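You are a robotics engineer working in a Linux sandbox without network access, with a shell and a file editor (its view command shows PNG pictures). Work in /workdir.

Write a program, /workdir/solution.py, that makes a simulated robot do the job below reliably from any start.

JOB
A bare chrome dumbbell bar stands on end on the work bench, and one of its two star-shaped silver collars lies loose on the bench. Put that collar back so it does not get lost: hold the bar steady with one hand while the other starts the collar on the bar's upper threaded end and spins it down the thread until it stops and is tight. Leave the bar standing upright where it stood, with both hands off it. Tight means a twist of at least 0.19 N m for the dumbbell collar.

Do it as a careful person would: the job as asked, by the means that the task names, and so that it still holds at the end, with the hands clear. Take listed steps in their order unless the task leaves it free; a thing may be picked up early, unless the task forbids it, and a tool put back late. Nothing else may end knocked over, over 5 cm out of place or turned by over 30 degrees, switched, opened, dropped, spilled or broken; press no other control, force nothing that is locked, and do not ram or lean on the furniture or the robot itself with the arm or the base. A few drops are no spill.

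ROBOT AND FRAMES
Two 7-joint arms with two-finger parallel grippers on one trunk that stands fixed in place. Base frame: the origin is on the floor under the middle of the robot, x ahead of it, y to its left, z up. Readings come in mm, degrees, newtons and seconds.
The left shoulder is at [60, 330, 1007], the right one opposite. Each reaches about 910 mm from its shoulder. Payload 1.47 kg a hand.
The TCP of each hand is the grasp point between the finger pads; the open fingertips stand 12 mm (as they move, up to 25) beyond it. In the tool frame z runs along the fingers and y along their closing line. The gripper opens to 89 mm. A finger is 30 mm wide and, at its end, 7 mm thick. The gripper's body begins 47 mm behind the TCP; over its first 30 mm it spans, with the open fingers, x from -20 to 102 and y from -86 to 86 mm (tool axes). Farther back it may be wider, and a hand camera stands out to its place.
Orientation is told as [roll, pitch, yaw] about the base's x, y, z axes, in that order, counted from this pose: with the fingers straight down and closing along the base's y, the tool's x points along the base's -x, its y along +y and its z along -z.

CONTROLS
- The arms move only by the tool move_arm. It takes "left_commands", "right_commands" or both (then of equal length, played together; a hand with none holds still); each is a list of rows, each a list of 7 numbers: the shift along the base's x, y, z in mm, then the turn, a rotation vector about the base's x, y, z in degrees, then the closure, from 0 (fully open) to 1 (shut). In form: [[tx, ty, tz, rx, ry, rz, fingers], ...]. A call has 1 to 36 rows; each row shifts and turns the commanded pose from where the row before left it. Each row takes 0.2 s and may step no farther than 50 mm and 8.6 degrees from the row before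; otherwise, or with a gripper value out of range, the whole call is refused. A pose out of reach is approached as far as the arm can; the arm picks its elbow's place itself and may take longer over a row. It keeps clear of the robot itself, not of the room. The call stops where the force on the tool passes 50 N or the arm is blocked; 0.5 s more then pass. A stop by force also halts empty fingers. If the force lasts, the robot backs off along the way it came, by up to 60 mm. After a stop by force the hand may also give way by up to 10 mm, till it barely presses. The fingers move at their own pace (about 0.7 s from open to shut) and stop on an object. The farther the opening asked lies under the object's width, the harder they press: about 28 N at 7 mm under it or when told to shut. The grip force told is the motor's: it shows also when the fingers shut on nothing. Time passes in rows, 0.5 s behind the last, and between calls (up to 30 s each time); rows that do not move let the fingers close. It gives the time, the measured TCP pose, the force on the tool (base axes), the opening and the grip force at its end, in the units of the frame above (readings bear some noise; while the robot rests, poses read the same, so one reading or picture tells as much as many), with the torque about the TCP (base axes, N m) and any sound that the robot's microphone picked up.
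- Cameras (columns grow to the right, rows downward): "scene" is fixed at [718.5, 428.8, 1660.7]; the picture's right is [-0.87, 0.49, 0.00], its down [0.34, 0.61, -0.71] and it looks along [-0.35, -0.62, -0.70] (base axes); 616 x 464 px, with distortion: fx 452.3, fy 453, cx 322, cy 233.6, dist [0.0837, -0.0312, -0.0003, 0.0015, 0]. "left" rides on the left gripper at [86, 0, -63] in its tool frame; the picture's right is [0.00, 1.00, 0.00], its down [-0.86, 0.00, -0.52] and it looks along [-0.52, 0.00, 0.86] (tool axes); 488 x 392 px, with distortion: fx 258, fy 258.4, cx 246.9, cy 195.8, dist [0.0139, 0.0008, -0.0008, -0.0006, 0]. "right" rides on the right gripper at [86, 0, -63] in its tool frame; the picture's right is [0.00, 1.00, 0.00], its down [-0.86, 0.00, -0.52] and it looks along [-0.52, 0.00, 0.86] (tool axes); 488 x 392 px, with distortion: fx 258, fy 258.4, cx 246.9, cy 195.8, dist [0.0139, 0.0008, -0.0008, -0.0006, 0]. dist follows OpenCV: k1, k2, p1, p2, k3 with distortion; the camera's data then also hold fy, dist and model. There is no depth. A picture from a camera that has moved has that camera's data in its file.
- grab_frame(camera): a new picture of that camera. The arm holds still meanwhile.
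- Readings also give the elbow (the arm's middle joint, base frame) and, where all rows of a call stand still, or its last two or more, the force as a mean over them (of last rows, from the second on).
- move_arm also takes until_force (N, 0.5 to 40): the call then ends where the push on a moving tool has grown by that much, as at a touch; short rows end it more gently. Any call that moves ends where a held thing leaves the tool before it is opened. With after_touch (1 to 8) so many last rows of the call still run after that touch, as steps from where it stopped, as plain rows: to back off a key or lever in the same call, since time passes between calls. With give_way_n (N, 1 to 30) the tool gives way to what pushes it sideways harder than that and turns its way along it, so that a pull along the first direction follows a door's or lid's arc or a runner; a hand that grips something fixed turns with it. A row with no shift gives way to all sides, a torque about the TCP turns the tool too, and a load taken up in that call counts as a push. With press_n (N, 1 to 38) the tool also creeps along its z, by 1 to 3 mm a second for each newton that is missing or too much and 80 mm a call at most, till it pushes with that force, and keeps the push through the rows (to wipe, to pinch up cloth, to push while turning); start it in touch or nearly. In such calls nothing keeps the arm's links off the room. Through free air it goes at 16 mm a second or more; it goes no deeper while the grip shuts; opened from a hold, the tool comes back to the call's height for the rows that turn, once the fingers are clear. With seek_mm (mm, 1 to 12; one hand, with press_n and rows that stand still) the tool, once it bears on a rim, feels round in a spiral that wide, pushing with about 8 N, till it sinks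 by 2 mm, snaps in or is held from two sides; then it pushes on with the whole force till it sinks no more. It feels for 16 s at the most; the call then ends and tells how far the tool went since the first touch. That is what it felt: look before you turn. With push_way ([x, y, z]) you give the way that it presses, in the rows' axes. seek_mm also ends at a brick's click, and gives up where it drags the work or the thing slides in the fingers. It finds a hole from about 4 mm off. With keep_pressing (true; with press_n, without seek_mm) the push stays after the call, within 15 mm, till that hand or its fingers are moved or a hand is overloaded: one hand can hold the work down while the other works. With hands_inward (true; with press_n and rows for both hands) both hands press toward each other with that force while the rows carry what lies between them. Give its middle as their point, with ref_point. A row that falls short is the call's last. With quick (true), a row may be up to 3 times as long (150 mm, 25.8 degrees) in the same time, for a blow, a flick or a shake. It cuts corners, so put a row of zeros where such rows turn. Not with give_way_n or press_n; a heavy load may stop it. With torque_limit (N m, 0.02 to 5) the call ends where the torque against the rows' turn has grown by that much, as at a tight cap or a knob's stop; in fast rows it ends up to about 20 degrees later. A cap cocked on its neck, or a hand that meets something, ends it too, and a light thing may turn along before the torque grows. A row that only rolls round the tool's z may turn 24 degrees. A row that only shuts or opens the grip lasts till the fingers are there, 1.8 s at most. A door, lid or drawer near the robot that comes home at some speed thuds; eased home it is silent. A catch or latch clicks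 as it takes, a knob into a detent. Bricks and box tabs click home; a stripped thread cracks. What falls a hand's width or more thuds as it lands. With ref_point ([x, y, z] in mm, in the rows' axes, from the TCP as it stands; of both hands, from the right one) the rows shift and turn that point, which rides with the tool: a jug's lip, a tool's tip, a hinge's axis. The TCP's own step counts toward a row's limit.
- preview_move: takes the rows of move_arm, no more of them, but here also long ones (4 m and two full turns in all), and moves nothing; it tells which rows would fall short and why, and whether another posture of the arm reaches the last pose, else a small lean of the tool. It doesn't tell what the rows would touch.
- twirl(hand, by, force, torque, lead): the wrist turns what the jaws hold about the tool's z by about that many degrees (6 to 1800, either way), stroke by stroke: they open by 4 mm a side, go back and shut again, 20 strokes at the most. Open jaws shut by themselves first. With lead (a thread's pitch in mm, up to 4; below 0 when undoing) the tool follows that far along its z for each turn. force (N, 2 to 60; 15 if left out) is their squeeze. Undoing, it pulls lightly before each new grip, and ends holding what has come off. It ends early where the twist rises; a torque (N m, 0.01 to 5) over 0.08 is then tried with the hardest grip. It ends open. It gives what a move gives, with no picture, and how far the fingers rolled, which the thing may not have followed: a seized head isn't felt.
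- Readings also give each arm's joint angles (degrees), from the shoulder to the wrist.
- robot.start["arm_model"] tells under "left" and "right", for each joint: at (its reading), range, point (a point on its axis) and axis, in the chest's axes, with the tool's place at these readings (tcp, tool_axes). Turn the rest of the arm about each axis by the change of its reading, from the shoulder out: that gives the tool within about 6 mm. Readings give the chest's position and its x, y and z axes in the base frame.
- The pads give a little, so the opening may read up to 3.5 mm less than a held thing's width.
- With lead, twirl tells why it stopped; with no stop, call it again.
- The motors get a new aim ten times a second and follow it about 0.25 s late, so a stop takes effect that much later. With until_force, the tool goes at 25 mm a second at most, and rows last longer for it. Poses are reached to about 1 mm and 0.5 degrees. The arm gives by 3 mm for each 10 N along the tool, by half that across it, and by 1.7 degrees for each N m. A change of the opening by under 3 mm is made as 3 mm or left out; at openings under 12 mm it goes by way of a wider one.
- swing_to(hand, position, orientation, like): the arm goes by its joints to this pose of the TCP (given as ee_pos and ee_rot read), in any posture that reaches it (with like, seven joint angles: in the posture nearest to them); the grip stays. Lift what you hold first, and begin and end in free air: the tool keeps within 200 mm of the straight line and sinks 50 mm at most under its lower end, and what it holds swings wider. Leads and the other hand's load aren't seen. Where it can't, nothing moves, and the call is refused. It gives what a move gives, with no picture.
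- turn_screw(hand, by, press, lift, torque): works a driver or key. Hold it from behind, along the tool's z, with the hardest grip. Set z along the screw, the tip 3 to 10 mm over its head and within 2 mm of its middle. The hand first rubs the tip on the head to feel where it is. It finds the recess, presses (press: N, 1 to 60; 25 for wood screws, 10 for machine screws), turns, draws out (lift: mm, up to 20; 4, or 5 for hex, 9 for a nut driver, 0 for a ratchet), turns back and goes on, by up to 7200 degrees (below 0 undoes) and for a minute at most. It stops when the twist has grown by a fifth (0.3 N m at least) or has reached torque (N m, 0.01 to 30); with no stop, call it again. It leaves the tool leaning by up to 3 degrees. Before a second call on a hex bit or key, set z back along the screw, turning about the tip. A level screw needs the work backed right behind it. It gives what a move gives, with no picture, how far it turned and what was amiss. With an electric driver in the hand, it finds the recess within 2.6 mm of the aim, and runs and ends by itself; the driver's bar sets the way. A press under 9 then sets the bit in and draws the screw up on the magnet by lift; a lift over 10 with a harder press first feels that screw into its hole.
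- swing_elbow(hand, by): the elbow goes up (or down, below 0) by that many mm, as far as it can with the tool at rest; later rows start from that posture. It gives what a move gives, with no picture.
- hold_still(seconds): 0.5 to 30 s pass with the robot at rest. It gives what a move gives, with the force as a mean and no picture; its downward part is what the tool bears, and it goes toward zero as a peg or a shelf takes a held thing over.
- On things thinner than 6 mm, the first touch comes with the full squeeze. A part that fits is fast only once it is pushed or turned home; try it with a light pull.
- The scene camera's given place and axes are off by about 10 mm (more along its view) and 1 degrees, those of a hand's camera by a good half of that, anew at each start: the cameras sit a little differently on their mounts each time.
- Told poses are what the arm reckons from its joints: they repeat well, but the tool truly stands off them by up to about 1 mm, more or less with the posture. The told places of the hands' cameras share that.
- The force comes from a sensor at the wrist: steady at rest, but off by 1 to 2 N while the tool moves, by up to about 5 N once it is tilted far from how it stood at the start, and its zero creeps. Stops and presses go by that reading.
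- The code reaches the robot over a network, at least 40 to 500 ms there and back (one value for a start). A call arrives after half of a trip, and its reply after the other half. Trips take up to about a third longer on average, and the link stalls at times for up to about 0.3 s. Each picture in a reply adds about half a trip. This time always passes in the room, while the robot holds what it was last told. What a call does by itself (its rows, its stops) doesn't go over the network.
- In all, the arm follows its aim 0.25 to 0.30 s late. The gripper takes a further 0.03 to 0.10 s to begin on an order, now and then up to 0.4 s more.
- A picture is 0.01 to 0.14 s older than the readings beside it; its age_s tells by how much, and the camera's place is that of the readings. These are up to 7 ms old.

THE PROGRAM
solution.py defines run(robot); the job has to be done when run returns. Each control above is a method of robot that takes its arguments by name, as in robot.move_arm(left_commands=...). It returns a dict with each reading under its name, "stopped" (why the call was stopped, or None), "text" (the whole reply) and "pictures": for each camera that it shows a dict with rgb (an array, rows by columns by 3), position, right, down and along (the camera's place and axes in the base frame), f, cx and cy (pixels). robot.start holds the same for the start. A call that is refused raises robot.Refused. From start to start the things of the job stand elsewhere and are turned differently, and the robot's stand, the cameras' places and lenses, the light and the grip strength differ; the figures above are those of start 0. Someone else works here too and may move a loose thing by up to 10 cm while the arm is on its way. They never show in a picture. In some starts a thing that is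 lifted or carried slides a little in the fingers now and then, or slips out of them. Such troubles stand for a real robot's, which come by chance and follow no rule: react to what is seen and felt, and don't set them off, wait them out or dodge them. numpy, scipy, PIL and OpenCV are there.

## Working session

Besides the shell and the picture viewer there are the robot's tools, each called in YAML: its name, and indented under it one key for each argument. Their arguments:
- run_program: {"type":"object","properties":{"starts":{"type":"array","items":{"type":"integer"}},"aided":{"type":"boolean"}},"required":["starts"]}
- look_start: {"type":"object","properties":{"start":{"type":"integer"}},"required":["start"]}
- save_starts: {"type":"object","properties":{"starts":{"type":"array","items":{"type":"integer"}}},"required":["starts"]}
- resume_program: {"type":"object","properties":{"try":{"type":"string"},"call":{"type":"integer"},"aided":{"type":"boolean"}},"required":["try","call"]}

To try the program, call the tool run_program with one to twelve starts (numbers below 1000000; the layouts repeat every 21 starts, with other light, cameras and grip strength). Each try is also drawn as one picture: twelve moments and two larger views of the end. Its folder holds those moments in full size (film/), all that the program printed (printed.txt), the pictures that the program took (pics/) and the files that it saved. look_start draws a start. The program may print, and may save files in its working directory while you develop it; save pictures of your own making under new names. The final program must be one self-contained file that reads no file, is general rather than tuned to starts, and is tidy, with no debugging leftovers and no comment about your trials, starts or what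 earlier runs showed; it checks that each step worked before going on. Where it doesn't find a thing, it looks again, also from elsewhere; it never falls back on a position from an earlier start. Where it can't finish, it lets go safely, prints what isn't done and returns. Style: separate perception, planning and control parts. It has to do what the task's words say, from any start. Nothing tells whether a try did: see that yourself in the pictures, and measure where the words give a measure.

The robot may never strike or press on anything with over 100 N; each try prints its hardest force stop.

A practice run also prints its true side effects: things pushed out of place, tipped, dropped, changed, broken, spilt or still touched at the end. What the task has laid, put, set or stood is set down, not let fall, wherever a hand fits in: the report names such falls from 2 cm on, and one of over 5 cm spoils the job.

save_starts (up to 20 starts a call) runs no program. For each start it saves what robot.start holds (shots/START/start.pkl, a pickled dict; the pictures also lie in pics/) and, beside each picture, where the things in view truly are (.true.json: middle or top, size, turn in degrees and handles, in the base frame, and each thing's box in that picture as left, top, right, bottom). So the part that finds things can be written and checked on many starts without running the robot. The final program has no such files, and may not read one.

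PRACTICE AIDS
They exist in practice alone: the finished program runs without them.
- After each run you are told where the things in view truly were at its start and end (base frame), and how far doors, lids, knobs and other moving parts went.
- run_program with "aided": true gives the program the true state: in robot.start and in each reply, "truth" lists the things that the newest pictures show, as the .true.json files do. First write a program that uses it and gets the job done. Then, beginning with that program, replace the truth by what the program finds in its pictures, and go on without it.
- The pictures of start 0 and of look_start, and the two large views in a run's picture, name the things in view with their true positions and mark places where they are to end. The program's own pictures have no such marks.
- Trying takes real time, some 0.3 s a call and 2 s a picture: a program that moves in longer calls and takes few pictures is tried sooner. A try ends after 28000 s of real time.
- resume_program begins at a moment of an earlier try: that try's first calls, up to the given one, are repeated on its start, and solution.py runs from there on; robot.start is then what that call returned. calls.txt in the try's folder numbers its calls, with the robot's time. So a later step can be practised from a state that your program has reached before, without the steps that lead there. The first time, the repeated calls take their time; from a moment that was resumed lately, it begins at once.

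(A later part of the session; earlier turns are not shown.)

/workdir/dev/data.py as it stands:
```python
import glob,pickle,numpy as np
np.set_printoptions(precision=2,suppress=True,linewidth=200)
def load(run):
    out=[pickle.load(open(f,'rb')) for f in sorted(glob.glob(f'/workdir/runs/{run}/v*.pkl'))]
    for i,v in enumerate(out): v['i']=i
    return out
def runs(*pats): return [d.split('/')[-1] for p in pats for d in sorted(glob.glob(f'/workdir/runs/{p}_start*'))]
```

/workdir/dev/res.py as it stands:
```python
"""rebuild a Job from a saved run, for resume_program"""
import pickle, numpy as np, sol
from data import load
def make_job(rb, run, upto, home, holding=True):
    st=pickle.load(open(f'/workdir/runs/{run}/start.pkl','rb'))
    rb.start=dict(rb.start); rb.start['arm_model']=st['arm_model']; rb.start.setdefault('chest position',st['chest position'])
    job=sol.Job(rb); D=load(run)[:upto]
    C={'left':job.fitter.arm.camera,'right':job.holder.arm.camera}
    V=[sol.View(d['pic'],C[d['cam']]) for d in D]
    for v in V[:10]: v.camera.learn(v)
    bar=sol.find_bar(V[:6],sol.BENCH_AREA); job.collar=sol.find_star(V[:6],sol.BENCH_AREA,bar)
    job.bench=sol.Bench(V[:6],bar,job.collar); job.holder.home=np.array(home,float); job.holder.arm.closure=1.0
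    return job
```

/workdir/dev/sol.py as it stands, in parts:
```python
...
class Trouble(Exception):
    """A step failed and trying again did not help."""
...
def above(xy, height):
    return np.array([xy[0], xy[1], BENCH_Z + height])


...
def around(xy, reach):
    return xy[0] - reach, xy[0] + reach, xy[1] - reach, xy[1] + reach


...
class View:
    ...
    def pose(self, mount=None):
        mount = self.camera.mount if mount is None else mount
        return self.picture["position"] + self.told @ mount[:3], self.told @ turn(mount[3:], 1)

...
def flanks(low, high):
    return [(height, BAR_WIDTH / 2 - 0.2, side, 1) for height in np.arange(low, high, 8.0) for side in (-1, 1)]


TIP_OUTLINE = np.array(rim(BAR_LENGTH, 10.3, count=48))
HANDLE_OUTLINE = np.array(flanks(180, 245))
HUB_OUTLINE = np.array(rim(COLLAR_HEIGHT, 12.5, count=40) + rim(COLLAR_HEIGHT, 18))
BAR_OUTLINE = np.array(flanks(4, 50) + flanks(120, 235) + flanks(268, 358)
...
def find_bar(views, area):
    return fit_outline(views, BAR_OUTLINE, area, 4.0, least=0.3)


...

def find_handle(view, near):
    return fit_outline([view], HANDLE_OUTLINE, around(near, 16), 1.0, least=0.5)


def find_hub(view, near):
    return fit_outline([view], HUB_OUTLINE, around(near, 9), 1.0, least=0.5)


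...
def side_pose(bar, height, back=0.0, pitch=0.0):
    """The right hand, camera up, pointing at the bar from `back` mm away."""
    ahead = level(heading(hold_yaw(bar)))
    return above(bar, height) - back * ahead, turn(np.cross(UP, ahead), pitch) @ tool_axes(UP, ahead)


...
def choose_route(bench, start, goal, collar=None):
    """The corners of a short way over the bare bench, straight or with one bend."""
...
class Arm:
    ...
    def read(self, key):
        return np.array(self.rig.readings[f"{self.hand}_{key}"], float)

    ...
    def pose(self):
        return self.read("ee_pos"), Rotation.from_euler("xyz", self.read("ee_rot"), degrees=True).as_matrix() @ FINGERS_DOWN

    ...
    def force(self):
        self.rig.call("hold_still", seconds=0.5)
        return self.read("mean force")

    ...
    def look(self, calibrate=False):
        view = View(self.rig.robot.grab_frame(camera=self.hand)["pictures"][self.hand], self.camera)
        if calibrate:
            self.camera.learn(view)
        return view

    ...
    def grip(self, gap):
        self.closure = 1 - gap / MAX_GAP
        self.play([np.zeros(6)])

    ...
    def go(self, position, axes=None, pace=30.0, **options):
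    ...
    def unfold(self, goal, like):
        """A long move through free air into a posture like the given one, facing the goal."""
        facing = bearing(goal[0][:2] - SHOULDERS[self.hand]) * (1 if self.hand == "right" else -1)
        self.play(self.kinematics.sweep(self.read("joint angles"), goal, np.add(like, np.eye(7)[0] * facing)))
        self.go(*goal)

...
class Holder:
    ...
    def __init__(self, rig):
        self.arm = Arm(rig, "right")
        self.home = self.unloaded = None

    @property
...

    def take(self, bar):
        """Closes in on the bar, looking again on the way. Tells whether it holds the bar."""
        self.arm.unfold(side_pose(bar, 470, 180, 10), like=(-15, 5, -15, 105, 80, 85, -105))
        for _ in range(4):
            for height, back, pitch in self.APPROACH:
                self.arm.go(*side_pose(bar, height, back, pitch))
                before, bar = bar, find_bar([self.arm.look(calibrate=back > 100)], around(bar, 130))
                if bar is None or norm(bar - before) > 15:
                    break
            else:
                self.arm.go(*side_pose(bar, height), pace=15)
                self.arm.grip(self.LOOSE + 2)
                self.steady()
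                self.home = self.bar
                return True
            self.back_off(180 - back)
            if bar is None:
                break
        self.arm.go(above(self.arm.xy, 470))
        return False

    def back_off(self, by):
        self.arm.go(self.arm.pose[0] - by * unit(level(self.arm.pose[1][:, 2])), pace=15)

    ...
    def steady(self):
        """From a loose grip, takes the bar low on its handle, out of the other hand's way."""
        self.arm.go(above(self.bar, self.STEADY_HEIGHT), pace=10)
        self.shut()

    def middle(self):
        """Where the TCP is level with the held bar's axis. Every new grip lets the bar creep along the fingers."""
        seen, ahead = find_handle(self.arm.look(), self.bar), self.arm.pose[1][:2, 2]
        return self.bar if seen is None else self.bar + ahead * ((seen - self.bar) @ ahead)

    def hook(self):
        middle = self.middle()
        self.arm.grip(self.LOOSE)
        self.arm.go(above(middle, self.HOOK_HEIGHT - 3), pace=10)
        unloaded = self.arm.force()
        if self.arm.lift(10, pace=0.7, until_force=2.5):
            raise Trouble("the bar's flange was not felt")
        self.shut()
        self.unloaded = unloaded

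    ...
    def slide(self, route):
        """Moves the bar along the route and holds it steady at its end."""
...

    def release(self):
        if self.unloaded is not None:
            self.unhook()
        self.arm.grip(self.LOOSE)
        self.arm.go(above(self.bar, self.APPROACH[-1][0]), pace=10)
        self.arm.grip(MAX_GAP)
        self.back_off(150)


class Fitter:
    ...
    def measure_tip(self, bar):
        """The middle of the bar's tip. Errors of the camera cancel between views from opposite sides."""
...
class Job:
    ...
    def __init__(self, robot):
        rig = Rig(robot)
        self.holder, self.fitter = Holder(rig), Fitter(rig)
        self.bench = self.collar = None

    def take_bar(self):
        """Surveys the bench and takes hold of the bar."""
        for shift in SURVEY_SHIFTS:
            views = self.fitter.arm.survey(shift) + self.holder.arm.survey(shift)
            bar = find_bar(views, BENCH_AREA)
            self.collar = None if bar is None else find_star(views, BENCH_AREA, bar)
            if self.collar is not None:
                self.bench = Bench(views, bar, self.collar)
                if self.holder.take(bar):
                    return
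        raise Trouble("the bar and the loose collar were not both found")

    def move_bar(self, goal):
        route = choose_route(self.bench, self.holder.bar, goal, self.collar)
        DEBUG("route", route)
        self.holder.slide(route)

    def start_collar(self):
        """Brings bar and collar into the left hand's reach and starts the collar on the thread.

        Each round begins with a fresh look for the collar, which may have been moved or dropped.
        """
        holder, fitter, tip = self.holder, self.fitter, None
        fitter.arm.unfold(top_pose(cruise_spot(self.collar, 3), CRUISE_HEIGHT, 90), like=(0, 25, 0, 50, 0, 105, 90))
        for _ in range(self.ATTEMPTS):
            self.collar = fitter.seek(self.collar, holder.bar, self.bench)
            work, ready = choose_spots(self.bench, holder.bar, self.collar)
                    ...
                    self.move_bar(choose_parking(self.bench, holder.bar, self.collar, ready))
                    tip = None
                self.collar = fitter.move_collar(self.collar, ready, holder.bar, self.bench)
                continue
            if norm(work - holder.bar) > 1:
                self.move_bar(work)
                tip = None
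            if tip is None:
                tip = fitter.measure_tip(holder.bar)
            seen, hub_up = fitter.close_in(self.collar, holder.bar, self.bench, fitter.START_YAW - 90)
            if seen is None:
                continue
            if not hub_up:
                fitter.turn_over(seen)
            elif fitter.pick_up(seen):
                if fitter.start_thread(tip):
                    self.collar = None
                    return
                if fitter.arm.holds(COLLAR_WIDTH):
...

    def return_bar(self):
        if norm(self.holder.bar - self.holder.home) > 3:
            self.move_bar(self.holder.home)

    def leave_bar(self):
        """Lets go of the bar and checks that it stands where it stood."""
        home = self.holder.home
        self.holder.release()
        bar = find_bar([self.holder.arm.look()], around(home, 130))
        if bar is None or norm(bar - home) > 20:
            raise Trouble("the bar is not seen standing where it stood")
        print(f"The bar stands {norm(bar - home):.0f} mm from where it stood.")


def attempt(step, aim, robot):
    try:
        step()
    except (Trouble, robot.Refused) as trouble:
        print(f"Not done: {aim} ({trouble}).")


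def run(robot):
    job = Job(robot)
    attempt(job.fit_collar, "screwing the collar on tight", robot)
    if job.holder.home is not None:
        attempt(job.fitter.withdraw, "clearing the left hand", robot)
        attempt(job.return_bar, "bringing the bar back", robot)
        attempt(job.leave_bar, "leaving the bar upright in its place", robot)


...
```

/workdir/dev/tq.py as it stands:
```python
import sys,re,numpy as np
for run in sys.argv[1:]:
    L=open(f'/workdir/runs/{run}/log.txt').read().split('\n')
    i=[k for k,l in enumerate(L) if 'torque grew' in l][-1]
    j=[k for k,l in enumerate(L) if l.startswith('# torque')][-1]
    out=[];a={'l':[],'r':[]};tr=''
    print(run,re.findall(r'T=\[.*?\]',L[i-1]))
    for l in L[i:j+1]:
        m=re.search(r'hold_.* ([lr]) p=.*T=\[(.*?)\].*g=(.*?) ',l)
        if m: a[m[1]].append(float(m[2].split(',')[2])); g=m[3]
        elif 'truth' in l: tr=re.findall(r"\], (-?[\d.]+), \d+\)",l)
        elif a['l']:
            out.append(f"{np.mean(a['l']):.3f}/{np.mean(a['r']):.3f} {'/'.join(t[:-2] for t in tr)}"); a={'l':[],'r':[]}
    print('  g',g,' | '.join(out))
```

run_program:
  starts: [1,2,4,7,8,10,11,12]
  aided: true

```text
start 1: the program ran to its end; ended at 614 s after 306 calls; force stops 0; side effects: none; picture: runs/029_start1/film.png
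truly, at the start (base frame, mm): lower dumbbell middle [883.0, -73.0, 940.0], turned 0.0 degrees
truly, at the end (base frame, mm): lower dumbbell middle [881.0, -72.0, 940.0], turned -12.0 degrees; dumbbell collar middle [881.0, -72.0, 1050.0], turned -73.0 degrees; dumbbell collar middle [881.0, -72.0, 830.0], turned -12.0 degrees; duster middle [894.0, -235.0, 761.0], its own corners [[783.0, -355.0, 761.0], [999.0, -349.0, 763.0], [996.0, -131.0, 764.0], [781.0, -135.0, 762.0]], 100% lying open; rubber stamp middle [1000.0, 50.0, 799.0], turned -90.0 degrees; desk fan vanes middle [1143.0, -120.0, 1025.0], turned to -0.0 degrees (shut 0.0, open 180.0); desk fan speed dial middle [1115.0, -120.0, 807.0], turned to 0.0 degrees (shut 0.0, open 120.0); backup disc case lid middle [830.0, 210.0, 770.0], turned to -0.0 degrees (shut 0.0, open 170.0); backup disc middle [828.0, 210.0, 765.0], turned -90.0 degrees; backup disc case middle [836.0, 210.0, 764.0], turned -90.0 degrees; desk fan middle [1185.0, -120.0, 959.0], turned -90.0 degrees
truly, parts that move: desk fan vanes turns from 0 (shut) to 180 (open) degrees: -0 at the start, -0 to -0 on the way, -0 at the end; desk fan speed dial turns from 0 (shut) to 120 (open) degrees: 0 at the start, 0 to 0 on the way, 0 at the end; backup disc case lid turns from 0 (shut) to 170 (open) degrees: -0 at the start, -0 to -0 on the way, -0 at the end; spray bottle trigger turns from 0 (shut) to 20 (open) degrees: -0 at the start, -0 to -0 on the way, -0 at the end; mix disc case lid turns from 0 (shut) to 170 (open) degrees: -0 at the start, -0 to -0 on the way, -0 at the end; kitchen scale tare button slides from 0 (shut) to 2 (open) mm: -0 at the start, -0 to -0 on the way, -0 at the end
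The collar went 78 mm down the thread and holds against 0.32 N m.
The bar stands 1 mm from where it stood.

start 2: the program ran to its end; ended at 1050 s after 573 calls; force stops 0; side effects: none; picture: runs/029_start2/film.png
truly, at the start (base frame, mm): lower dumbbell middle [716.0, -126.0, 940.0], turned 161.0 degrees
truly, at the end (base frame, mm): lower dumbbell middle [714.0, -123.0, 940.0], turned 162.0 degrees; dumbbell collar middle [714.0, -123.0, 1050.0], turned -96.0 degrees; dumbbell collar middle [714.0, -123.0, 830.0], turned 162.0 degrees; duster middle [944.0, -335.0, 761.0], its own corners [[833.0, -455.0, 761.0], [1049.0, -449.0, 763.0], [1046.0, -231.0, 764.0], [831.0, -235.0, 762.0]], 100% lying open
truly, parts that move: backup disc case lid turns from 0 (shut) to 170 (open) degrees: -0 at the start, -0 to -0 on the way, -0 at the end; mix disc case lid turns from 0 (shut) to 170 (open) degrees: -0 at the start, -0 to -0 on the way, -0 at the end; kitchen scale tare button slides from 0 (shut) to 2 (open) mm: -0 at the start, -0 to -0 on the way, -0 at the end
The collar went 78 mm down the thread and holds against 0.29 N m.
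The bar stands 3 mm from where it stood.

start 4: the program ran to its end; ended at 560 s after 284 calls; force stops 0; side effects: none; picture: runs/029_start4/film.png
truly, at the start (base frame, mm): lower dumbbell middle [714.0, -224.0, 940.0], turned 57.0 degrees
truly, at the end (base frame, mm): lower dumbbell middle [714.0, -223.0, 940.0], turned 55.0 degrees; dumbbell collar middle [714.0, -223.0, 1050.0], turned -44.0 degrees; dumbbell collar middle [714.0, -223.0, 830.0], turned 55.0 degrees; duster middle [894.0, -285.0, 761.0], its own corners [[783.0, -405.0, 761.0], [999.0, -399.0, 763.0], [996.0, -181.0, 764.0], [781.0, -185.0, 762.0]], 100% lying open
truly, parts that move: desk fan vanes turns from 0 (shut) to 180 (open) degrees: -0 at the start, -0 to -0 on the way, -0 at the end; desk fan speed dial turns from 0 (shut) to 120 (open) degrees: 0 at the start, 0 to 0 on the way, 0 at the end; backup disc case lid turns from 0 (shut) to 170 (open) degrees: -0 at the start, -0 to -0 on the way, -0 at the end; mix disc case lid turns from 0 (shut) to 170 (open) degrees: -0 at the start, -0 to -0 on the way, -0 at the end; kitchen scale tare button slides from 0 (shut) to 2 (open) mm: -0 at the start, -0 to -0 on the way, -0 at the end
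The collar went 78 mm down the thread and holds against 0.36 N m.
The bar stands 1 mm from where it stood.

start 7: the program ran to its end; ended at 515 s after 288 calls; force stops 0; side effects: dumbbell low was pushed out of place; picture: runs/029_start7/film.png
truly, at the start (base frame, mm): lower dumbbell middle [885.0, -76.0, 940.0], turned -142.0 degrees
truly, at the end (base frame, mm): lower dumbbell middle [535.0, 14.0, 940.0], turned -108.0 degrees; dumbbell collar middle [535.0, 14.0, 1050.0], turned -34.0 degrees; dumbbell collar middle [535.0, 14.0, 830.0], turned -108.0 degrees
truly, parts that move: desk fan vanes turns from 0 (shut) to 180 (open) degrees: -0 at the start, -0 to -0 on the way, -0 at the end; desk fan speed dial turns from 0 (shut) to 120 (open) degrees: 0 at the start, 0 to 0 on the way, 0 at the end; backup disc case lid turns from 0 (shut) to 170 (open) degrees: -0 at the start, -0 to -0 on the way, -0 at the end; spray bottle trigger turns from 0 (shut) to 20 (open) degrees: -0 at the start, -0 to -0 on the way, -0 at the end; kitchen scale tare button slides from 0 (shut) to 2 (open) mm: -0 at the start, -0 to -0 on the way, -0 at the end; mix disc case lid turns from 0 (shut) to 170 (open) degrees: -0 at the start, -0 to -0 on the way, -0 at the end
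The collar went 78 mm down the thread and holds against 0.31 N m.
Not done: bringing the bar back (the bar is not between the fingers).
Not done: leaving the bar upright in its place (the bar is not seen standing where it stood).

start 8: the program ran to its end; ended at 545 s after 283 calls; force stops 0; side effects: none; picture: runs/029_start8/film.png
truly, at the start (base frame, mm): lower dumbbell middle [794.0, -25.0, 940.0], turned 153.0 degrees
truly, at the end (base frame, mm): lower dumbbell middle [784.0, -27.0, 940.0], turned 154.0 degrees; dumbbell collar middle [784.0, -27.0, 1050.0], turned -46.0 degrees; dumbbell collar middle [784.0, -27.0, 830.0], turned 154.0 degrees; duster middle [894.0, -285.0, 761.0], its own corners [[783.0, -405.0, 761.0], [999.0, -399.0, 763.0], [996.0, -181.0, 764.0], [781.0, -185.0, 762.0]], 100% lying open; rubber stamp middle [1000.0, 0.0, 799.0], turned -90.0 degrees; backup disc case lid middle [830.0, 160.0, 770.0], turned to -0.0 degrees (shut 0.0, open 170.0); backup disc case middle [836.0, 160.0, 764.0], turned -90.0 degrees; desk fan vanes middle [1143.0, -170.0, 1025.0], turned to -0.0 degrees (shut 0.0, open 180.0); desk fan speed dial middle [1115.0, -170.0, 807.0], turned to 0.0 degrees (shut 0.0, open 120.0); ink pad middle [1015.0, 130.0, 768.0], turned -90.0 degrees
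truly, parts that move: backup disc case lid turns from 0 (shut) to 170 (open) degrees: -0 at the start, -0 to -0 on the way, -0 at the end; desk fan vanes turns from 0 (shut) to 180 (open) degrees: -0 at the start, -0 to -0 on the way, -0 at the end; desk fan speed dial turns from 0 (shut) to 120 (open) degrees: 0 at the start, 0 to 0 on the way, 0 at the end; mix disc case lid turns from 0 (shut) to 170 (open) degrees: -0 at the start, -0 to -0 on the way, -0 at the end; kitchen scale tare button slides from 0 (shut) to 2 (open) mm: -0 at the start, -0 to -0 on the way, -0 at the end
The collar went 78 mm down the thread and holds against 0.53 N m.
The bar stands 9 mm from where it stood.

start 10: the program ran to its end; ended at 510 s after 265 calls; force stops 0; side effects: dumbbell low was pushed out of place; picture: runs/029_start10/film.png
truly, at the start (base frame, mm): lower dumbbell middle [691.0, -298.0, 940.0], turned -146.0 degrees
truly, at the end (base frame, mm): lower dumbbell middle [594.0, 132.0, 940.0], turned -116.0 degrees; dumbbell collar middle [594.0, 132.0, 1050.0], turned -61.0 degrees; dumbbell collar middle [594.0, 132.0, 830.0], turned -116.0 degrees; backup disc case lid middle [880.0, 160.0, 770.0], turned to -0.0 degrees (shut 0.0, open 170.0); backup disc case middle [886.0, 160.0, 764.0], turned -90.0 degrees
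truly, parts that move: backup disc case lid turns from 0 (shut) to 170 (open) degrees: -0 at the start, -0 to -0 on the way, -0 at the end; mix disc case lid turns from 0 (shut) to 170 (open) degrees: -0 at the start, -0 to -0 on the way, -0 at the end; kitchen scale tare button slides from 0 (shut) to 2 (open) mm: -0 at the start, -0 to -0 on the way, -0 at the end
The collar went 79 mm down the thread and holds against 0.27 N m.
Not done: bringing the bar back (the bar is not between the fingers).
Not done: leaving the bar upright in its place (the bar is not seen standing where it stood).

start 11: the program ran to its end; ended at 515 s after 261 calls; force stops 0; side effects: none; picture: runs/029_start11/film.png
truly, at the start (base frame, mm): lower dumbbell middle [824.0, -136.0, 940.0], turned 98.0 degrees
truly, at the end (base frame, mm): lower dumbbell middle [720.0, -116.0, 940.0], turned 100.0 degrees; dumbbell collar middle [720.0, -116.0, 1050.0], turned -49.0 degrees; dumbbell collar middle [720.0, -116.0, 830.0], turned 100.0 degrees; duster middle [844.0, -285.0, 761.0], its own corners [[733.0, -405.0, 761.0], [949.0, -399.0, 763.0], [946.0, -181.0, 764.0], [731.0, -185.0, 762.0]], 100% lying open; rechargeable cell middle [829.0, -511.0, 767.0], turned -55.0 degrees; rechargeable cell middle [900.0, -483.0, 767.0], turned 12.0 degrees; rubber stamp middle [950.0, 0.0, 799.0], turned -90.0 degrees; desk fan vanes middle [1093.0, -170.0, 1025.0], turned to -0.0 degrees (shut 0.0, open 180.0); desk fan speed dial middle [1065.0, -170.0, 807.0], turned to 0.0 degrees (shut 0.0, open 120.0)
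truly, parts that move: desk fan vanes turns from 0 (shut) to 180 (open) degrees: -0 at the start, -0 to -0 on the way, -0 at the end; desk fan speed dial turns from 0 (shut) to 120 (open) degrees: 0 at the start, 0 to 0 on the way, 0 at the end; backup disc case lid turns from 0 (shut) to 170 (open) degrees: -0 at the start, -0 to -0 on the way, -0 at the end; left charger contact spring slides from 0 (shut) to 4 (open) mm: -0 at the start, -0 to -0 on the way, -0 at the end; spray bottle trigger turns from 0 (shut) to 20 (open) degrees: -0 at the start, -0 to -0 on the way, -0 at the end; mix disc case lid turns from 0 (shut) to 170 (open) degrees: -0 at the start, -0 to -0 on the way, -0 at the end; kitchen scale tare button slides from 0 (shut) to 2 (open) mm: -0 at the start, -0 to -0 on the way, -0 at the end
The collar went 78 mm down the thread and holds against 0.25 N m.
Not done: bringing the bar back (the bar did not follow the hand).
Not done: leaving the bar upright in its place (the bar is not seen standing where it stood).

start 12: the program ran to its end; ended at 736 s after 387 calls; force stops 0; side effects: none; picture: runs/029_start12/film.png
truly, at the start (base frame, mm): lower dumbbell middle [809.0, -51.0, 940.0], turned 153.0 degrees
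truly, at the end (base frame, mm): lower dumbbell middle [809.0, -47.0, 940.0], turned 153.0 degrees; dumbbell collar middle [809.0, -47.0, 1050.0], turned -54.0 degrees; dumbbell collar middle [809.0, -47.0, 830.0], turned 153.0 degrees; duster middle [944.0, -235.0, 761.0], its own corners [[833.0, -355.0, 761.0], [1049.0, -349.0, 763.0], [1046.0, -131.0, 764.0], [831.0, -135.0, 762.0]], 100% lying open; rechargeable cell middle [929.0, -461.0, 767.0], turned -55.0 degrees; rubber stamp middle [1050.0, 50.0, 799.0], turned -90.0 degrees; rechargeable cell middle [1000.0, -433.0, 767.0], turned 12.0 degrees
truly, parts that move: backup disc case lid turns from 0 (shut) to 170 (open) degrees: -0 at the start, -0 to -0 on the way, -0 at the end; desk fan vanes turns from 0 (shut) to 180 (open) degrees: -0 at the start, -0 to -0 on the way, -0 at the end; desk fan speed dial turns from 0 (shut) to 120 (open) degrees: 0 at the start, 0 to 0 on the way, 0 at the end; mix disc case lid turns from 0 (shut) to 170 (open) degrees: -0 at the start, -0 to -0 on the way, -0 at the end; kitchen scale tare button slides from 0 (shut) to 2 (open) mm: -0 at the start, -0 to -0 on the way, -0 at the end
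The collar went 78 mm down the thread and holds against 0.33 N m.
The bar stands 4 mm from where it stood.
```

```bash
cd /workdir; for s in 7 10 11; do echo == $s; grep -v " l p=" runs/029_start$s/log.txt | tail -$([ $s = 11 ] && echo 24 || echo 20) | sed "s/ t=[0-9.]*//; s/q=\[.*//; s/, ('collar.*//" | cut -c1-150; done; grep -h "fit 18" runs/029*/log.txt | tr '\n' ' '
```

```text
== 7
278 grab right v15 
# fit 18 [543.5  37.5] 0.83
279 move_ 1  r p=[537.7, 19.3, 915.3] F=[-0.25, -0.6, -0.25] T=[0.0, 0.0, 0.06] gap=30.7 g=0.0 
     truth [('bar', [534.0, 13.0, 940.0], -108.0, 0)
280 move_ 8  r p=[538.7, 37.8, 989.4] F=[0.3, -0.5, -0.5] T=[0.07, -0.01, 0.05] gap=30.7 g=0.0 
     truth [('bar', [535.0, 13.0, 940.0], -108.0, 0)
281 hold_ 0 {'seconds': 0.5} r p=[538.7, 37.8, 989.5] F=[0.25, -0.7, -0.19] T=[0.05, -0.01, 0.04] gap=30.7 g=0.0 
282 move_ 15 {'until_force': 2.5} r p=[538.6, 37.9, 994.1] F=[0.1, -0.4, -1.7] T=[0.06, 0.01, 0.01] gap=30.7 g=0.2 
    STOPPED stopped in row 10 (right hand): the force on the tool changed by as much as was asked; the
283 move_ 1  r p=[538.3, 38.4, 994.2] F=[-0.2, -0.29, -0.58] T=[0.1, 0.01, 0.04] gap=16.9 g=26.4 
     truth [('bar', [536.0, 13.0, 940.0], -108.0, 0)
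284 move_ 1  r p=[538.7, 37.9, 994.0] F=[-0.24, -0.49, -0.77] T=[0.05, 0.02, 0.02] gap=30.4 g=0.0 
     truth [('bar', [535.0, 14.0, 940.0], -108.0, 0)
285 move_ 2  r p=[538.6, 37.9, 975.2] F=[0.0, -0.9, -0.2] T=[0.03, 0.0, 0.02] gap=30.4 g=0.1 
     truth [('bar', [534.0, 13.0, 940.0], -108.0, 0)
286 move_ 1  r p=[538.6, 37.8, 975.1] F=[0.07, -0.88, -0.14] T=[0.01, -0.01, 0.04] gap=88.9 g=0.1 
     truth [('bar', [535.0, 14.0, 940.0], -108.0, 0)
287 move_ 10  r p=[529.1, -112.1, 975.7] F=[0.1, -0.7, 0.2] T=[-0.02, 0.0, 0.02] gap=88.9 g=0.0 
288 grab right v16 
# fit 124 [835.6  45. ] 0.04
== 10
255 grab right v17 
# fit 18 [605.1 151.4] 0.7
256 move_ 1  r p=[597.3, 135.8, 914.7] F=[4.07, 2.31, -3.74] T=[0.55, -0.08, 0.5] gap=30.8 g=0.2 
     truth [('bar', [594.0, 132.0, 940.0], -116.0, 0)
257 move_ 8  r p=[600.7, 152.8, 989.8] F=[4.2, 2.3, -3.8] T=[0.58, -0.08, 0.53] gap=30.8 g=0.0 
     truth [('bar', [594.0, 132.0, 940.0], -116.0, 0)
258 hold_ 0 {'seconds': 0.5} r p=[600.9, 152.5, 989.5] F=[4.19, 2.34, -3.86] T=[0.58, -0.08, 0.52] gap=30.8 g=0.0 
259 move_ 15 {'until_force': 2.5} r p=[600.9, 152.4, 993.9] F=[3.9, 2.1, -5.0] T=[0.58, -0.08, 0.51] gap=30.4 g=0.0 
    STOPPED stopped in row 11 (right hand): the force on the tool changed by as much as was asked; the
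260 move_ 1  r p=[600.9, 152.9, 994.0] F=[3.96, 2.74, -3.88] T=[0.69, -0.06, 0.52] gap=19.2 g=23.5 
     truth [('bar', [594.0, 130.0, 940.0], -116.0, 0)
261 move_ 1  r p=[600.8, 152.4, 993.8] F=[4.26, 2.23, -4.21] T=[0.57, -0.08, 0.52] gap=30.8 g=0.1 
     truth [('bar', [594.0, 132.0, 940.0], -116.0, 0)
262 move_ 2  r p=[601.0, 152.5, 974.8] F=[4.1, 2.3, -3.6] T=[0.54, -0.07, 0.52] gap=31.2 g=0.1 
     truth [('bar', [597.0, 131.0, 940.0], -116.0, 1)
263 move_ 1  r p=[601.0, 152.5, 974.7] F=[4.06, 2.31, -3.64] T=[0.54, -0.08, 0.51] gap=88.8 g=0.0 
     truth [('bar', [594.0, 132.0, 940.0], -116.0, 0)
264 move_ 11  r p=[573.4, 4.9, 975.4] F=[3.9, 2.2, -3.8] T=[0.57, -0.08, 0.49] gap=88.8 g=0.1 
265 grab right v18 
# fit 124 [ 556.7 -435.6] 0.0
== 11
247 move_ 11  r p=[692.5, -78.1, 994.3] F=[-1.7, -0.61, -9.85] T=[0.16, 0.23, -0.02] gap=20.5 g=23.5 
     truth [('bar', [682.0, -99.0, 940.0], 107.0, 1)
# felt [ 1.8 -0.1 11. ]
248 move_ 11  r p=[736.6, -98.0, 994.1] F=[-2.38, -0.4, -8.89] T=[0.3, 0.37, -0.01] gap=19.2 g=23.3 
     truth [('bar', [722.0, -119.0, 940.0], 103.0, 1)
249 hold_ 0 {'seconds': 0.5} r p=[736.6, -98.0, 994.2] F=[-2.39, -0.39, -9.22] T=[0.3, 0.36, -0.03] gap=19.2 g=22.7 
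250 move_ 3  r p=[736.2, -97.8, 994.1] F=[-2.3, -0.5, -7.6] T=[0.2, 0.37, 0.0] gap=19.2 g=23.4 
     truth [('bar', [722.0, -119.0, 940.0], 103.0, 1)
251 hold_ 0 {'seconds': 0.5} r p=[736.2, -97.8, 994.1] F=[-2.25, -0.36, -7.58] T=[0.25, 0.34, -0.02] gap=19.2 g=23.2 
     truth [('bar', [722.0, -119.0, 940.0], 103.0, 1)
252 move_ 2  r p=[736.4, -97.5, 994.1] F=[-2.7, -0.1, 1.0] T=[0.16, 0.44, -0.04] gap=19.2 g=23.0 
253 hold_ 0 {'seconds': 0.5} r p=[736.8, -97.6, 994.1] F=[-2.52, -0.27, 1.15] T=[0.19, 0.48, 0.03] gap=19.2 g=23.4 
     truth [('bar', [723.0, -119.0, 940.0], 103.0, 1)
254 move_ 1  r p=[737.0, -97.8, 993.6] F=[-0.95, -1.33, -3.4] T=[-0.11, 0.12, 0.07] gap=29.1 g=0.0 
     truth [('bar', [727.0, -119.0, 940.0], 100.0, 2)
255 move_ 2  r p=[737.2, -97.5, 989.6] F=[0.0, -1.3, 1.2] T=[-0.17, 0.1, 0.09] gap=29.1 g=0.0 
     truth [('bar', [720.0, -116.0, 940.0], 100.0, 0)
256 hold_ 0 {'seconds': 0.5} r p=[737.2, -97.5, 989.7] F=[-0.01, -1.56, 1.07] T=[-0.13, 0.08, 0.11] gap=29.1 g=0.1 
257 move_ 1  r p=[737.2, -97.5, 989.7] F=[-0.03, -1.59, 1.09] T=[-0.12, 0.07, 0.14] gap=29.1 g=0.0 
258 move_ 2  r p=[737.1, -97.7, 974.1] F=[0.0, -1.6, 0.8] T=[-0.12, 0.06, 0.13] gap=29.1 g=0.1 
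259 move_ 1  r p=[737.1, -97.6, 974.2] F=[-0.07, -1.65, 0.85] T=[-0.11, 0.05, 0.11] gap=88.7 g=0.0 
260 move_ 10  r p=[656.9, -224.4, 974.5] F=[-0.4, -1.5, 1.1] T=[-0.15, 0.08, 0.05] gap=88.7 g=0.0 
261 grab right v16 
# fit 124 [ 722.7 -118.7] 0.58
# fit 18 [882.5 -77.2] 0.85 # fit 18 [598.9 142.8] 0.92 # fit 18 [ 692.2 -300.1] 0.81 # fit 18 [605.1 151.4] 0.7 # fit 18 [ 829.2 -137.9] 0.74 # fit 18 [521.4   3.2] 0.84 # fit 18 [811.1 -52.3] 0.82 # fit 18 [620.  215.9] 0.92 # fit 18 [625.5 203.1] 0.87 # fit 18 [ 718.9 -121.2] 0.62 # fit 18 [596.8 132.4] 0.89 # fit 18 [632.2  33.5] 0.92 # fit 18 [601.9 151.7] 0.89 # fit 18 [596.2 137. ] 0.86 # fit 18 [ 715.7 -226. ] 0.83 # fit 18 [599.4 140.4] 0.9 # fit 18 [889.  -74.2] 0.87 # fit 18 [543.5  37.5] 0.83 # fit 18 [802.9 -23.6] 0.7 # fit 18 [610.2 164.2] 0.77 
```

```bash
cd /workdir; python - <<'E'
s=open('dev/sol.py').read()
def rep(a,b):
    global s
    assert s.count(a)==1,(s.count(a),a)
    s=s.replace(a,b)
def between(a,b,new):
    global s
    i=s.index(a); j=s.index(b,i); s=s[:i]+new+s[j:]
rep('HANDLE_OUTLINE = np.array(flanks(180, 245))\n','')
between('def find_handle(','def find_hub(','')
between('    def middle(self):','        unloaded = self.arm.force()','''    def note_creep(self, seen):
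        """Each grip lets the bar creep along the fingers. From where it was seen, the next grip makes up for that."""
        ahead = self.arm.pose[1][:2, 2]
        self.creep = ahead * ((seen - self.bar) @ ahead)

    def hook(self):
        self.arm.grip(self.LOOSE)
        self.arm.go(above(self.bar + self.creep, self.HOOK_HEIGHT - 3), pace=10)
        self.creep = 0.0
''')
rep('''        self.home = self.unloaded = None
''','''        self.at_bar, self.unloaded, self.creep = False, None, 0.0
''')
between('    def take(self, bar):','    def back_off(','''    def face(self, bar):
        self.arm.unfold(side_pose(bar, 470, 180, 10), like=(-15, 5, -15, 105, 80, 85, -105))

    def take(self, bar):
        """Closes in on the bar, looking again on the way. Tells whether it holds the bar."""
        for _ in range(4):
            for height, back, pitch in self.APPROACH:
                self.arm.go(*side_pose(bar, height, back, pitch))
                before, bar = bar, find_bar([self.arm.look(calibrate=back > 100)], around(bar, 130))
                if bar is None or norm(bar - before) > 15:
                    break
            else:
                self.arm.go(*side_pose(bar, height), pace=15)
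                self.at_bar, self.creep = True, 0.0
                self.arm.grip(self.LOOSE + 2)
                self.steady()
                return True
            self.back_off(180 - back)
            if bar is None:
                break
        self.arm.go(above(self.arm.xy, 470))
        return False

''')
rep('''    def release(self):
        if self.unloaded is not None:
''','''    def release(self):
        """Leaves the bar standing and draws back from it."""
        if not self.at_bar:
            return
        self.at_bar = False
        if self.unloaded is not None:
''')
rep('''        self.bench = self.collar = None
''','''        self.bench = self.collar = self.home = None
''')
rep('''                if self.holder.take(bar):
                    return
''','''                self.holder.face(bar)
                if self.holder.take(bar):
                    self.home = self.holder.bar
                    return
''')
between('    def move_bar(self, goal):','    def start_collar(','''    def move_bar(self, goal):
        """Slides the bar to the goal. Where the hold on it goes wrong, takes it anew and goes on."""
        for _ in range(3):
            try:
                return self.holder.slide(choose_route(self.bench, self.holder.bar, goal, self.collar))
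            except Trouble as trouble:
                print(f"Taking the bar anew: {trouble}.")
            bar = self.holder.bar
            self.holder.release()
            if not self.holder.take(bar):
                break
        raise Trouble("the bar could not be slid to its spot")

''')
rep('''                tip = fitter.measure_tip(holder.bar)
''','''                tip = fitter.measure_tip(holder.bar)
                holder.note_creep(tip)
''')
between('    def return_bar(self):','def attempt(','''    def return_bar(self):
        if self.holder.at_bar and norm(self.holder.bar - self.home) > 3:
            self.move_bar(self.home)

    def leave_bar(self):
        """Lets go of the bar and checks that it stands where it stood."""
        self.holder.release()
        bar = find_bar([self.holder.arm.look()], around(self.home, 130))
        if bar is None or norm(bar - self.home) > 20:
            raise Trouble("the bar is not seen standing where it stood")
        print(f"The bar stands {norm(bar - self.home):.0f} mm from where it stood.")


''')
rep("if job.holder.home is not None:","if job.home is not None:")
open('dev/sol.py','w').write(s)
s=open('dev/res.py').read()
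s=s.replace("job.holder.home=np.array(home,float);","job.home=np.array(home,float); job.holder.at_bar=True;")
open('dev/res.py','w').write(s)
E
cat > dev/sm.py <<'E'
import sys,re,glob,numpy as np
from data import runs
for run in runs(*sys.argv[1:]):
    t=open(f'/workdir/runs/{run}/log.txt').read(); L=t.split('\n')
    ev=[]; bars=[]; last=None
    for i,l in enumerate(L):
        if 'STOPPED' in l and 'held thing' in l:
            z=float(re.search(r'p=\[.*?, .*?, (.*?)\]',L[i-1])[1])-760; p=re.search(r'p=\[(.*?), (.*?),',L[i-1])
            nx=[re.search(r"collar', \[(.*?), (.*?), (.*?)\], .*?, (\d+)",x) for x in L[i:i+40] if "'collar'" in x][:3]
            m=nx[-1] if nx else None
            ev.append(f"slip@{z:.0f}"+(f">{np.hypot(float(m[1])-float(p[1]),float(m[2])-float(p[2])):.0f}mm/{m[4]}" if m else ''))
        elif 'STOPPED' in l and not('as was asked' in l or 'amount asked' in l): ev.append('STOP:'+l[20:80])
        elif 'REFUSED' in l: ev.append(l[:80])
        elif l.startswith('# pull'): ev.append('pull%.0f'%float(l.split()[-1]))
        elif l.startswith('# tip'): ev.append('tip')
        elif l.startswith('# torque'): ev.append(l.split()[-1][1:])
        m=re.search(r"\('bar', \[(.*?), (.*?), (.*?)\], .*?, (\d+)",l)
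        if m: bars.append([float(x) for x in m.groups()])
    bars=np.array(bars if bars else [[0,0,0,0]]); felt=np.array([[float(x) for x in re.search(r'\[(.*)\]',l)[1].split()] for l in L if l.startswith('# felt')] or [[0,0,0]])
    q=np.array([[float(x) for x in m.split(',')] for m in re.findall(r' l p=.*q=\[(.*?)\]',t)])
    print(run,f"rounds {t.count('# spots')} slides {sum('until_force' in l and '2.5' in l[:40] for l in L)} tilt {bars[:,3].max():.0f} zmax {bars[:,2].max():.0f} load {felt[:,2].min():.1f}-{felt[:,2].max():.1f} drag {np.hypot(*felt.T[:2]).max():.1f} J3 {q[:,2].min():.0f}..{q[:,2].max():.0f} |",' '.join(ev))
E
cd dev; python sm.py 029
```

```text
029_start1 rounds 2 slides 2 tilt 1 zmax 940 load 9.8-12.8 drag 2.2 J3 -25..25 | tip pull11 .16 .07 .23 .22 .2 .26 .32
029_start10 rounds 2 slides 2 tilt 1 zmax 940 load 10.6-12.0 drag 2.5 J3 -26..39 | tip pull13 .23 .27 .2
029_start11 rounds 1 slides 2 tilt 2 zmax 940 load 10.1-14.0 drag 1.8 J3 -28..33 | tip pull10 .25 .11
029_start12 rounds 4 slides 3 tilt 2 zmax 940 load 10.9-12.3 drag 1.5 J3 -42..26 | tip slip@327>28mm/0 slip@43>20mm/0 tip pull10 .2 .21 .26 .33
029_start2 rounds 10 slides 5 tilt 1 zmax 940 load 10.5-12.8 drag 1.5 J3 -40..37 | slip@43>33mm/0 slip@42>25mm/0 slip@42>35mm/0 tip slip@210>14mm/0 slip@230>4mm/0 tip slip@52>36mm/180 tip pull10 .15 .22 .29
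029_start4 rounds 2 slides 2 tilt 1 zmax 940 load 11.0-12.4 drag 1.5 J3 -29..37 | tip pull10 .19 .25 .24 .36
029_start7 rounds 1 slides 2 tilt 1 zmax 940 load 11.5-15.1 drag 2.2 J3 -21..43 | tip pull11 .13 .22 .22 .18 .23 .21 .12 .26 .31
029_start8 rounds 2 slides 2 tilt 4 zmax 940 load 10.4-13.2 drag 1.8 J3 -25..26 | tip pull10 .22 .28 .26 .53
```

```bash
cd /workdir; grep -v " l p=" runs/029_start8/log.txt | tail -52 | sed "s/ t=[0-9.]*//; s/q=\[.*//; s/, ('collar.*//;s/T=\[[^]]*\]//" | grep -E "truth|move_|fit" | awk '/truth/{printf "   %s",$0; next} {printf "\n%s",$0}' | cut -c1-170; python dev/tq.py 029_start{11,10,8,7}
```

```text
        truth [('bar', [600.0, 146.0, 940.0], 179.0, 1)
258 move_ 3  r p=[604.4, 166.1, 995.8] F=[1.3, -0.9, -4.3]  gap=25.5 g=21.7 
260 move_ 2  r p=[604.7, 165.6, 996.0] F=[1.3, -1.2, -12.0]  gap=25.2 g=21.5         truth [('bar', [600.0, 145.0, 940.0], 179.0, 1)
262 move_ 11  r p=[642.6, 127.7, 996.5] F=[-0.2, -0.7, -11.18]  gap=25.2 g=22.1         truth [('bar', [636.0, 109.0, 940.0], 174.0, 3)
263 move_ 11  r p=[681.6, 90.4, 996.3] F=[0.16, -0.55, -11.11]  gap=25.2 g=22.1         truth [('bar', [673.0, 72.0, 940.0], 169.0, 3)
264 move_ 11  r p=[720.4, 52.5, 996.4] F=[0.17, -0.49, -10.83]  gap=25.2 g=22.1         truth [('bar', [710.0, 36.0, 940.0], 164.0, 4)
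265 move_ 11  r p=[758.9, 15.6, 996.6] F=[-0.34, -0.71, -11.69]  gap=25.2 g=22.0         truth [('bar', [747.0, 0.0, 940.0], 159.0, 4)
266 move_ 11  r p=[797.1, -22.7, 996.5] F=[-0.64, -0.54, -10.62]  gap=25.2 g=21.9         truth [('bar', [783.0, -37.0, 940.0], 152.0, 4)
268 move_ 3  r p=[797.5, -21.9, 996.7] F=[-0.6, -0.3, -8.5]  gap=25.2 g=21.6         truth [('bar', [783.0, -36.0, 940.0], 151.0, 3)        truth [('bar', [784.0, -36.0, 
270 move_ 2  r p=[797.6, -21.8, 996.7] F=[-0.6, -0.4, -6.8]  gap=25.2 g=22.3         truth [('bar', [783.0, -36.0, 940.0], 151.0, 3)
272 move_ 2  r p=[797.4, -21.4, 996.6] F=[-0.6, -0.5, -0.2]  gap=25.2 g=21.8 
274 move_ 1  r p=[797.6, -22.6, 995.9] F=[0.97, -1.44, -1.65]  gap=28.8 g=0.0         truth [('bar', [786.0, -37.0, 940.0], 151.0, 4)
275 move_ 2  r p=[797.7, -21.7, 992.6] F=[1.1, -1.4, 0.2]  gap=28.8 g=0.0         truth [('bar', [785.0, -30.0, 940.0], 151.0, 1)        truth [('bar', [785.0, -30.0, 940
277 move_ 8  r p=[797.5, -21.9, 914.9] F=[0.7, -1.5, 0.4]  gap=28.8 g=0.5         truth [('bar', [788.0, -30.0, 940.0], 151.0, 2)
278 move_ 1  r p=[795.7, -19.5, 914.3] F=[-0.85, -0.23, 0.26]  gap=23.5 g=27.7         truth [('bar', [788.0, -29.0, 940.0], 152.0, 2)
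279 move_ 1  r p=[796.9, -22.0, 914.0] F=[-0.29, -0.62, 0.07]  gap=31.1 g=1.0         truth [('bar', [787.0, -28.0, 940.0], 153.0, 1)
280 move_ 7  r p=[797.1, -21.9, 975.2] F=[0.3, -0.9, -1.0]  gap=31.1 g=0.4         truth [('bar', [786.0, -28.0, 940.0], 154.0, 1)
281 move_ 1  r p=[797.4, -22.8, 975.8] F=[1.0, -1.51, -0.52]  gap=88.8 g=0.0         truth [('bar', [784.0, -26.0, 940.0], 154.0, 0)
282 move_ 10  r p=[702.1, -138.4, 975.1] F=[1.0, -1.6, -0.4]  gap=88.8 g=0.1         truth [('bar', [784.0, -27.0, 940.0], 154.0, 0)
# fit 124 [790.5 -24.2] 0.58
029_start11 ['T=[0.01, 0.02, -0.25]']
  g 27.5 0.000/0.020 136/-10 | 0.247/-0.245 136/-12 | 0.108/-0.078 135/-13
029_start10 ['T=[-0.02, 0.03, -0.24]']
  g 27.5 0.000/0.520 -116/-53 | 0.232/0.267 -116/-56 | 0.268/0.240 -116/-60 | 0.205/0.385 -117/-62
029_start8 ['T=[-0.04, 0.07, -0.27]']
  g 27.5 -0.003/0.165 -177/-6 | 0.217/-0.075 -178/-10 | 0.273/-0.133 -178/-14 | 0.258/-0.090 -178/-18 | 0.525/-0.307 179/-21
029_start7 ['T=[-0.08, -0.05, -0.23]']
  g 28.2 0.000/-0.010 -88/1 | 0.133/-0.128 -88/-3 | 0.217/-0.225 -89/-6 | 0.220/-0.235 -89/-11 | 0.178/-0.150 -90/-14 | 0.230/-0.190 -92/-18 | 0.210/-0.215 -96/-22 | 0.122/-0.143 -100/-27 | 0.258/-0.245 -104/-31 | 0.305/-0.288 -108/-35
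```

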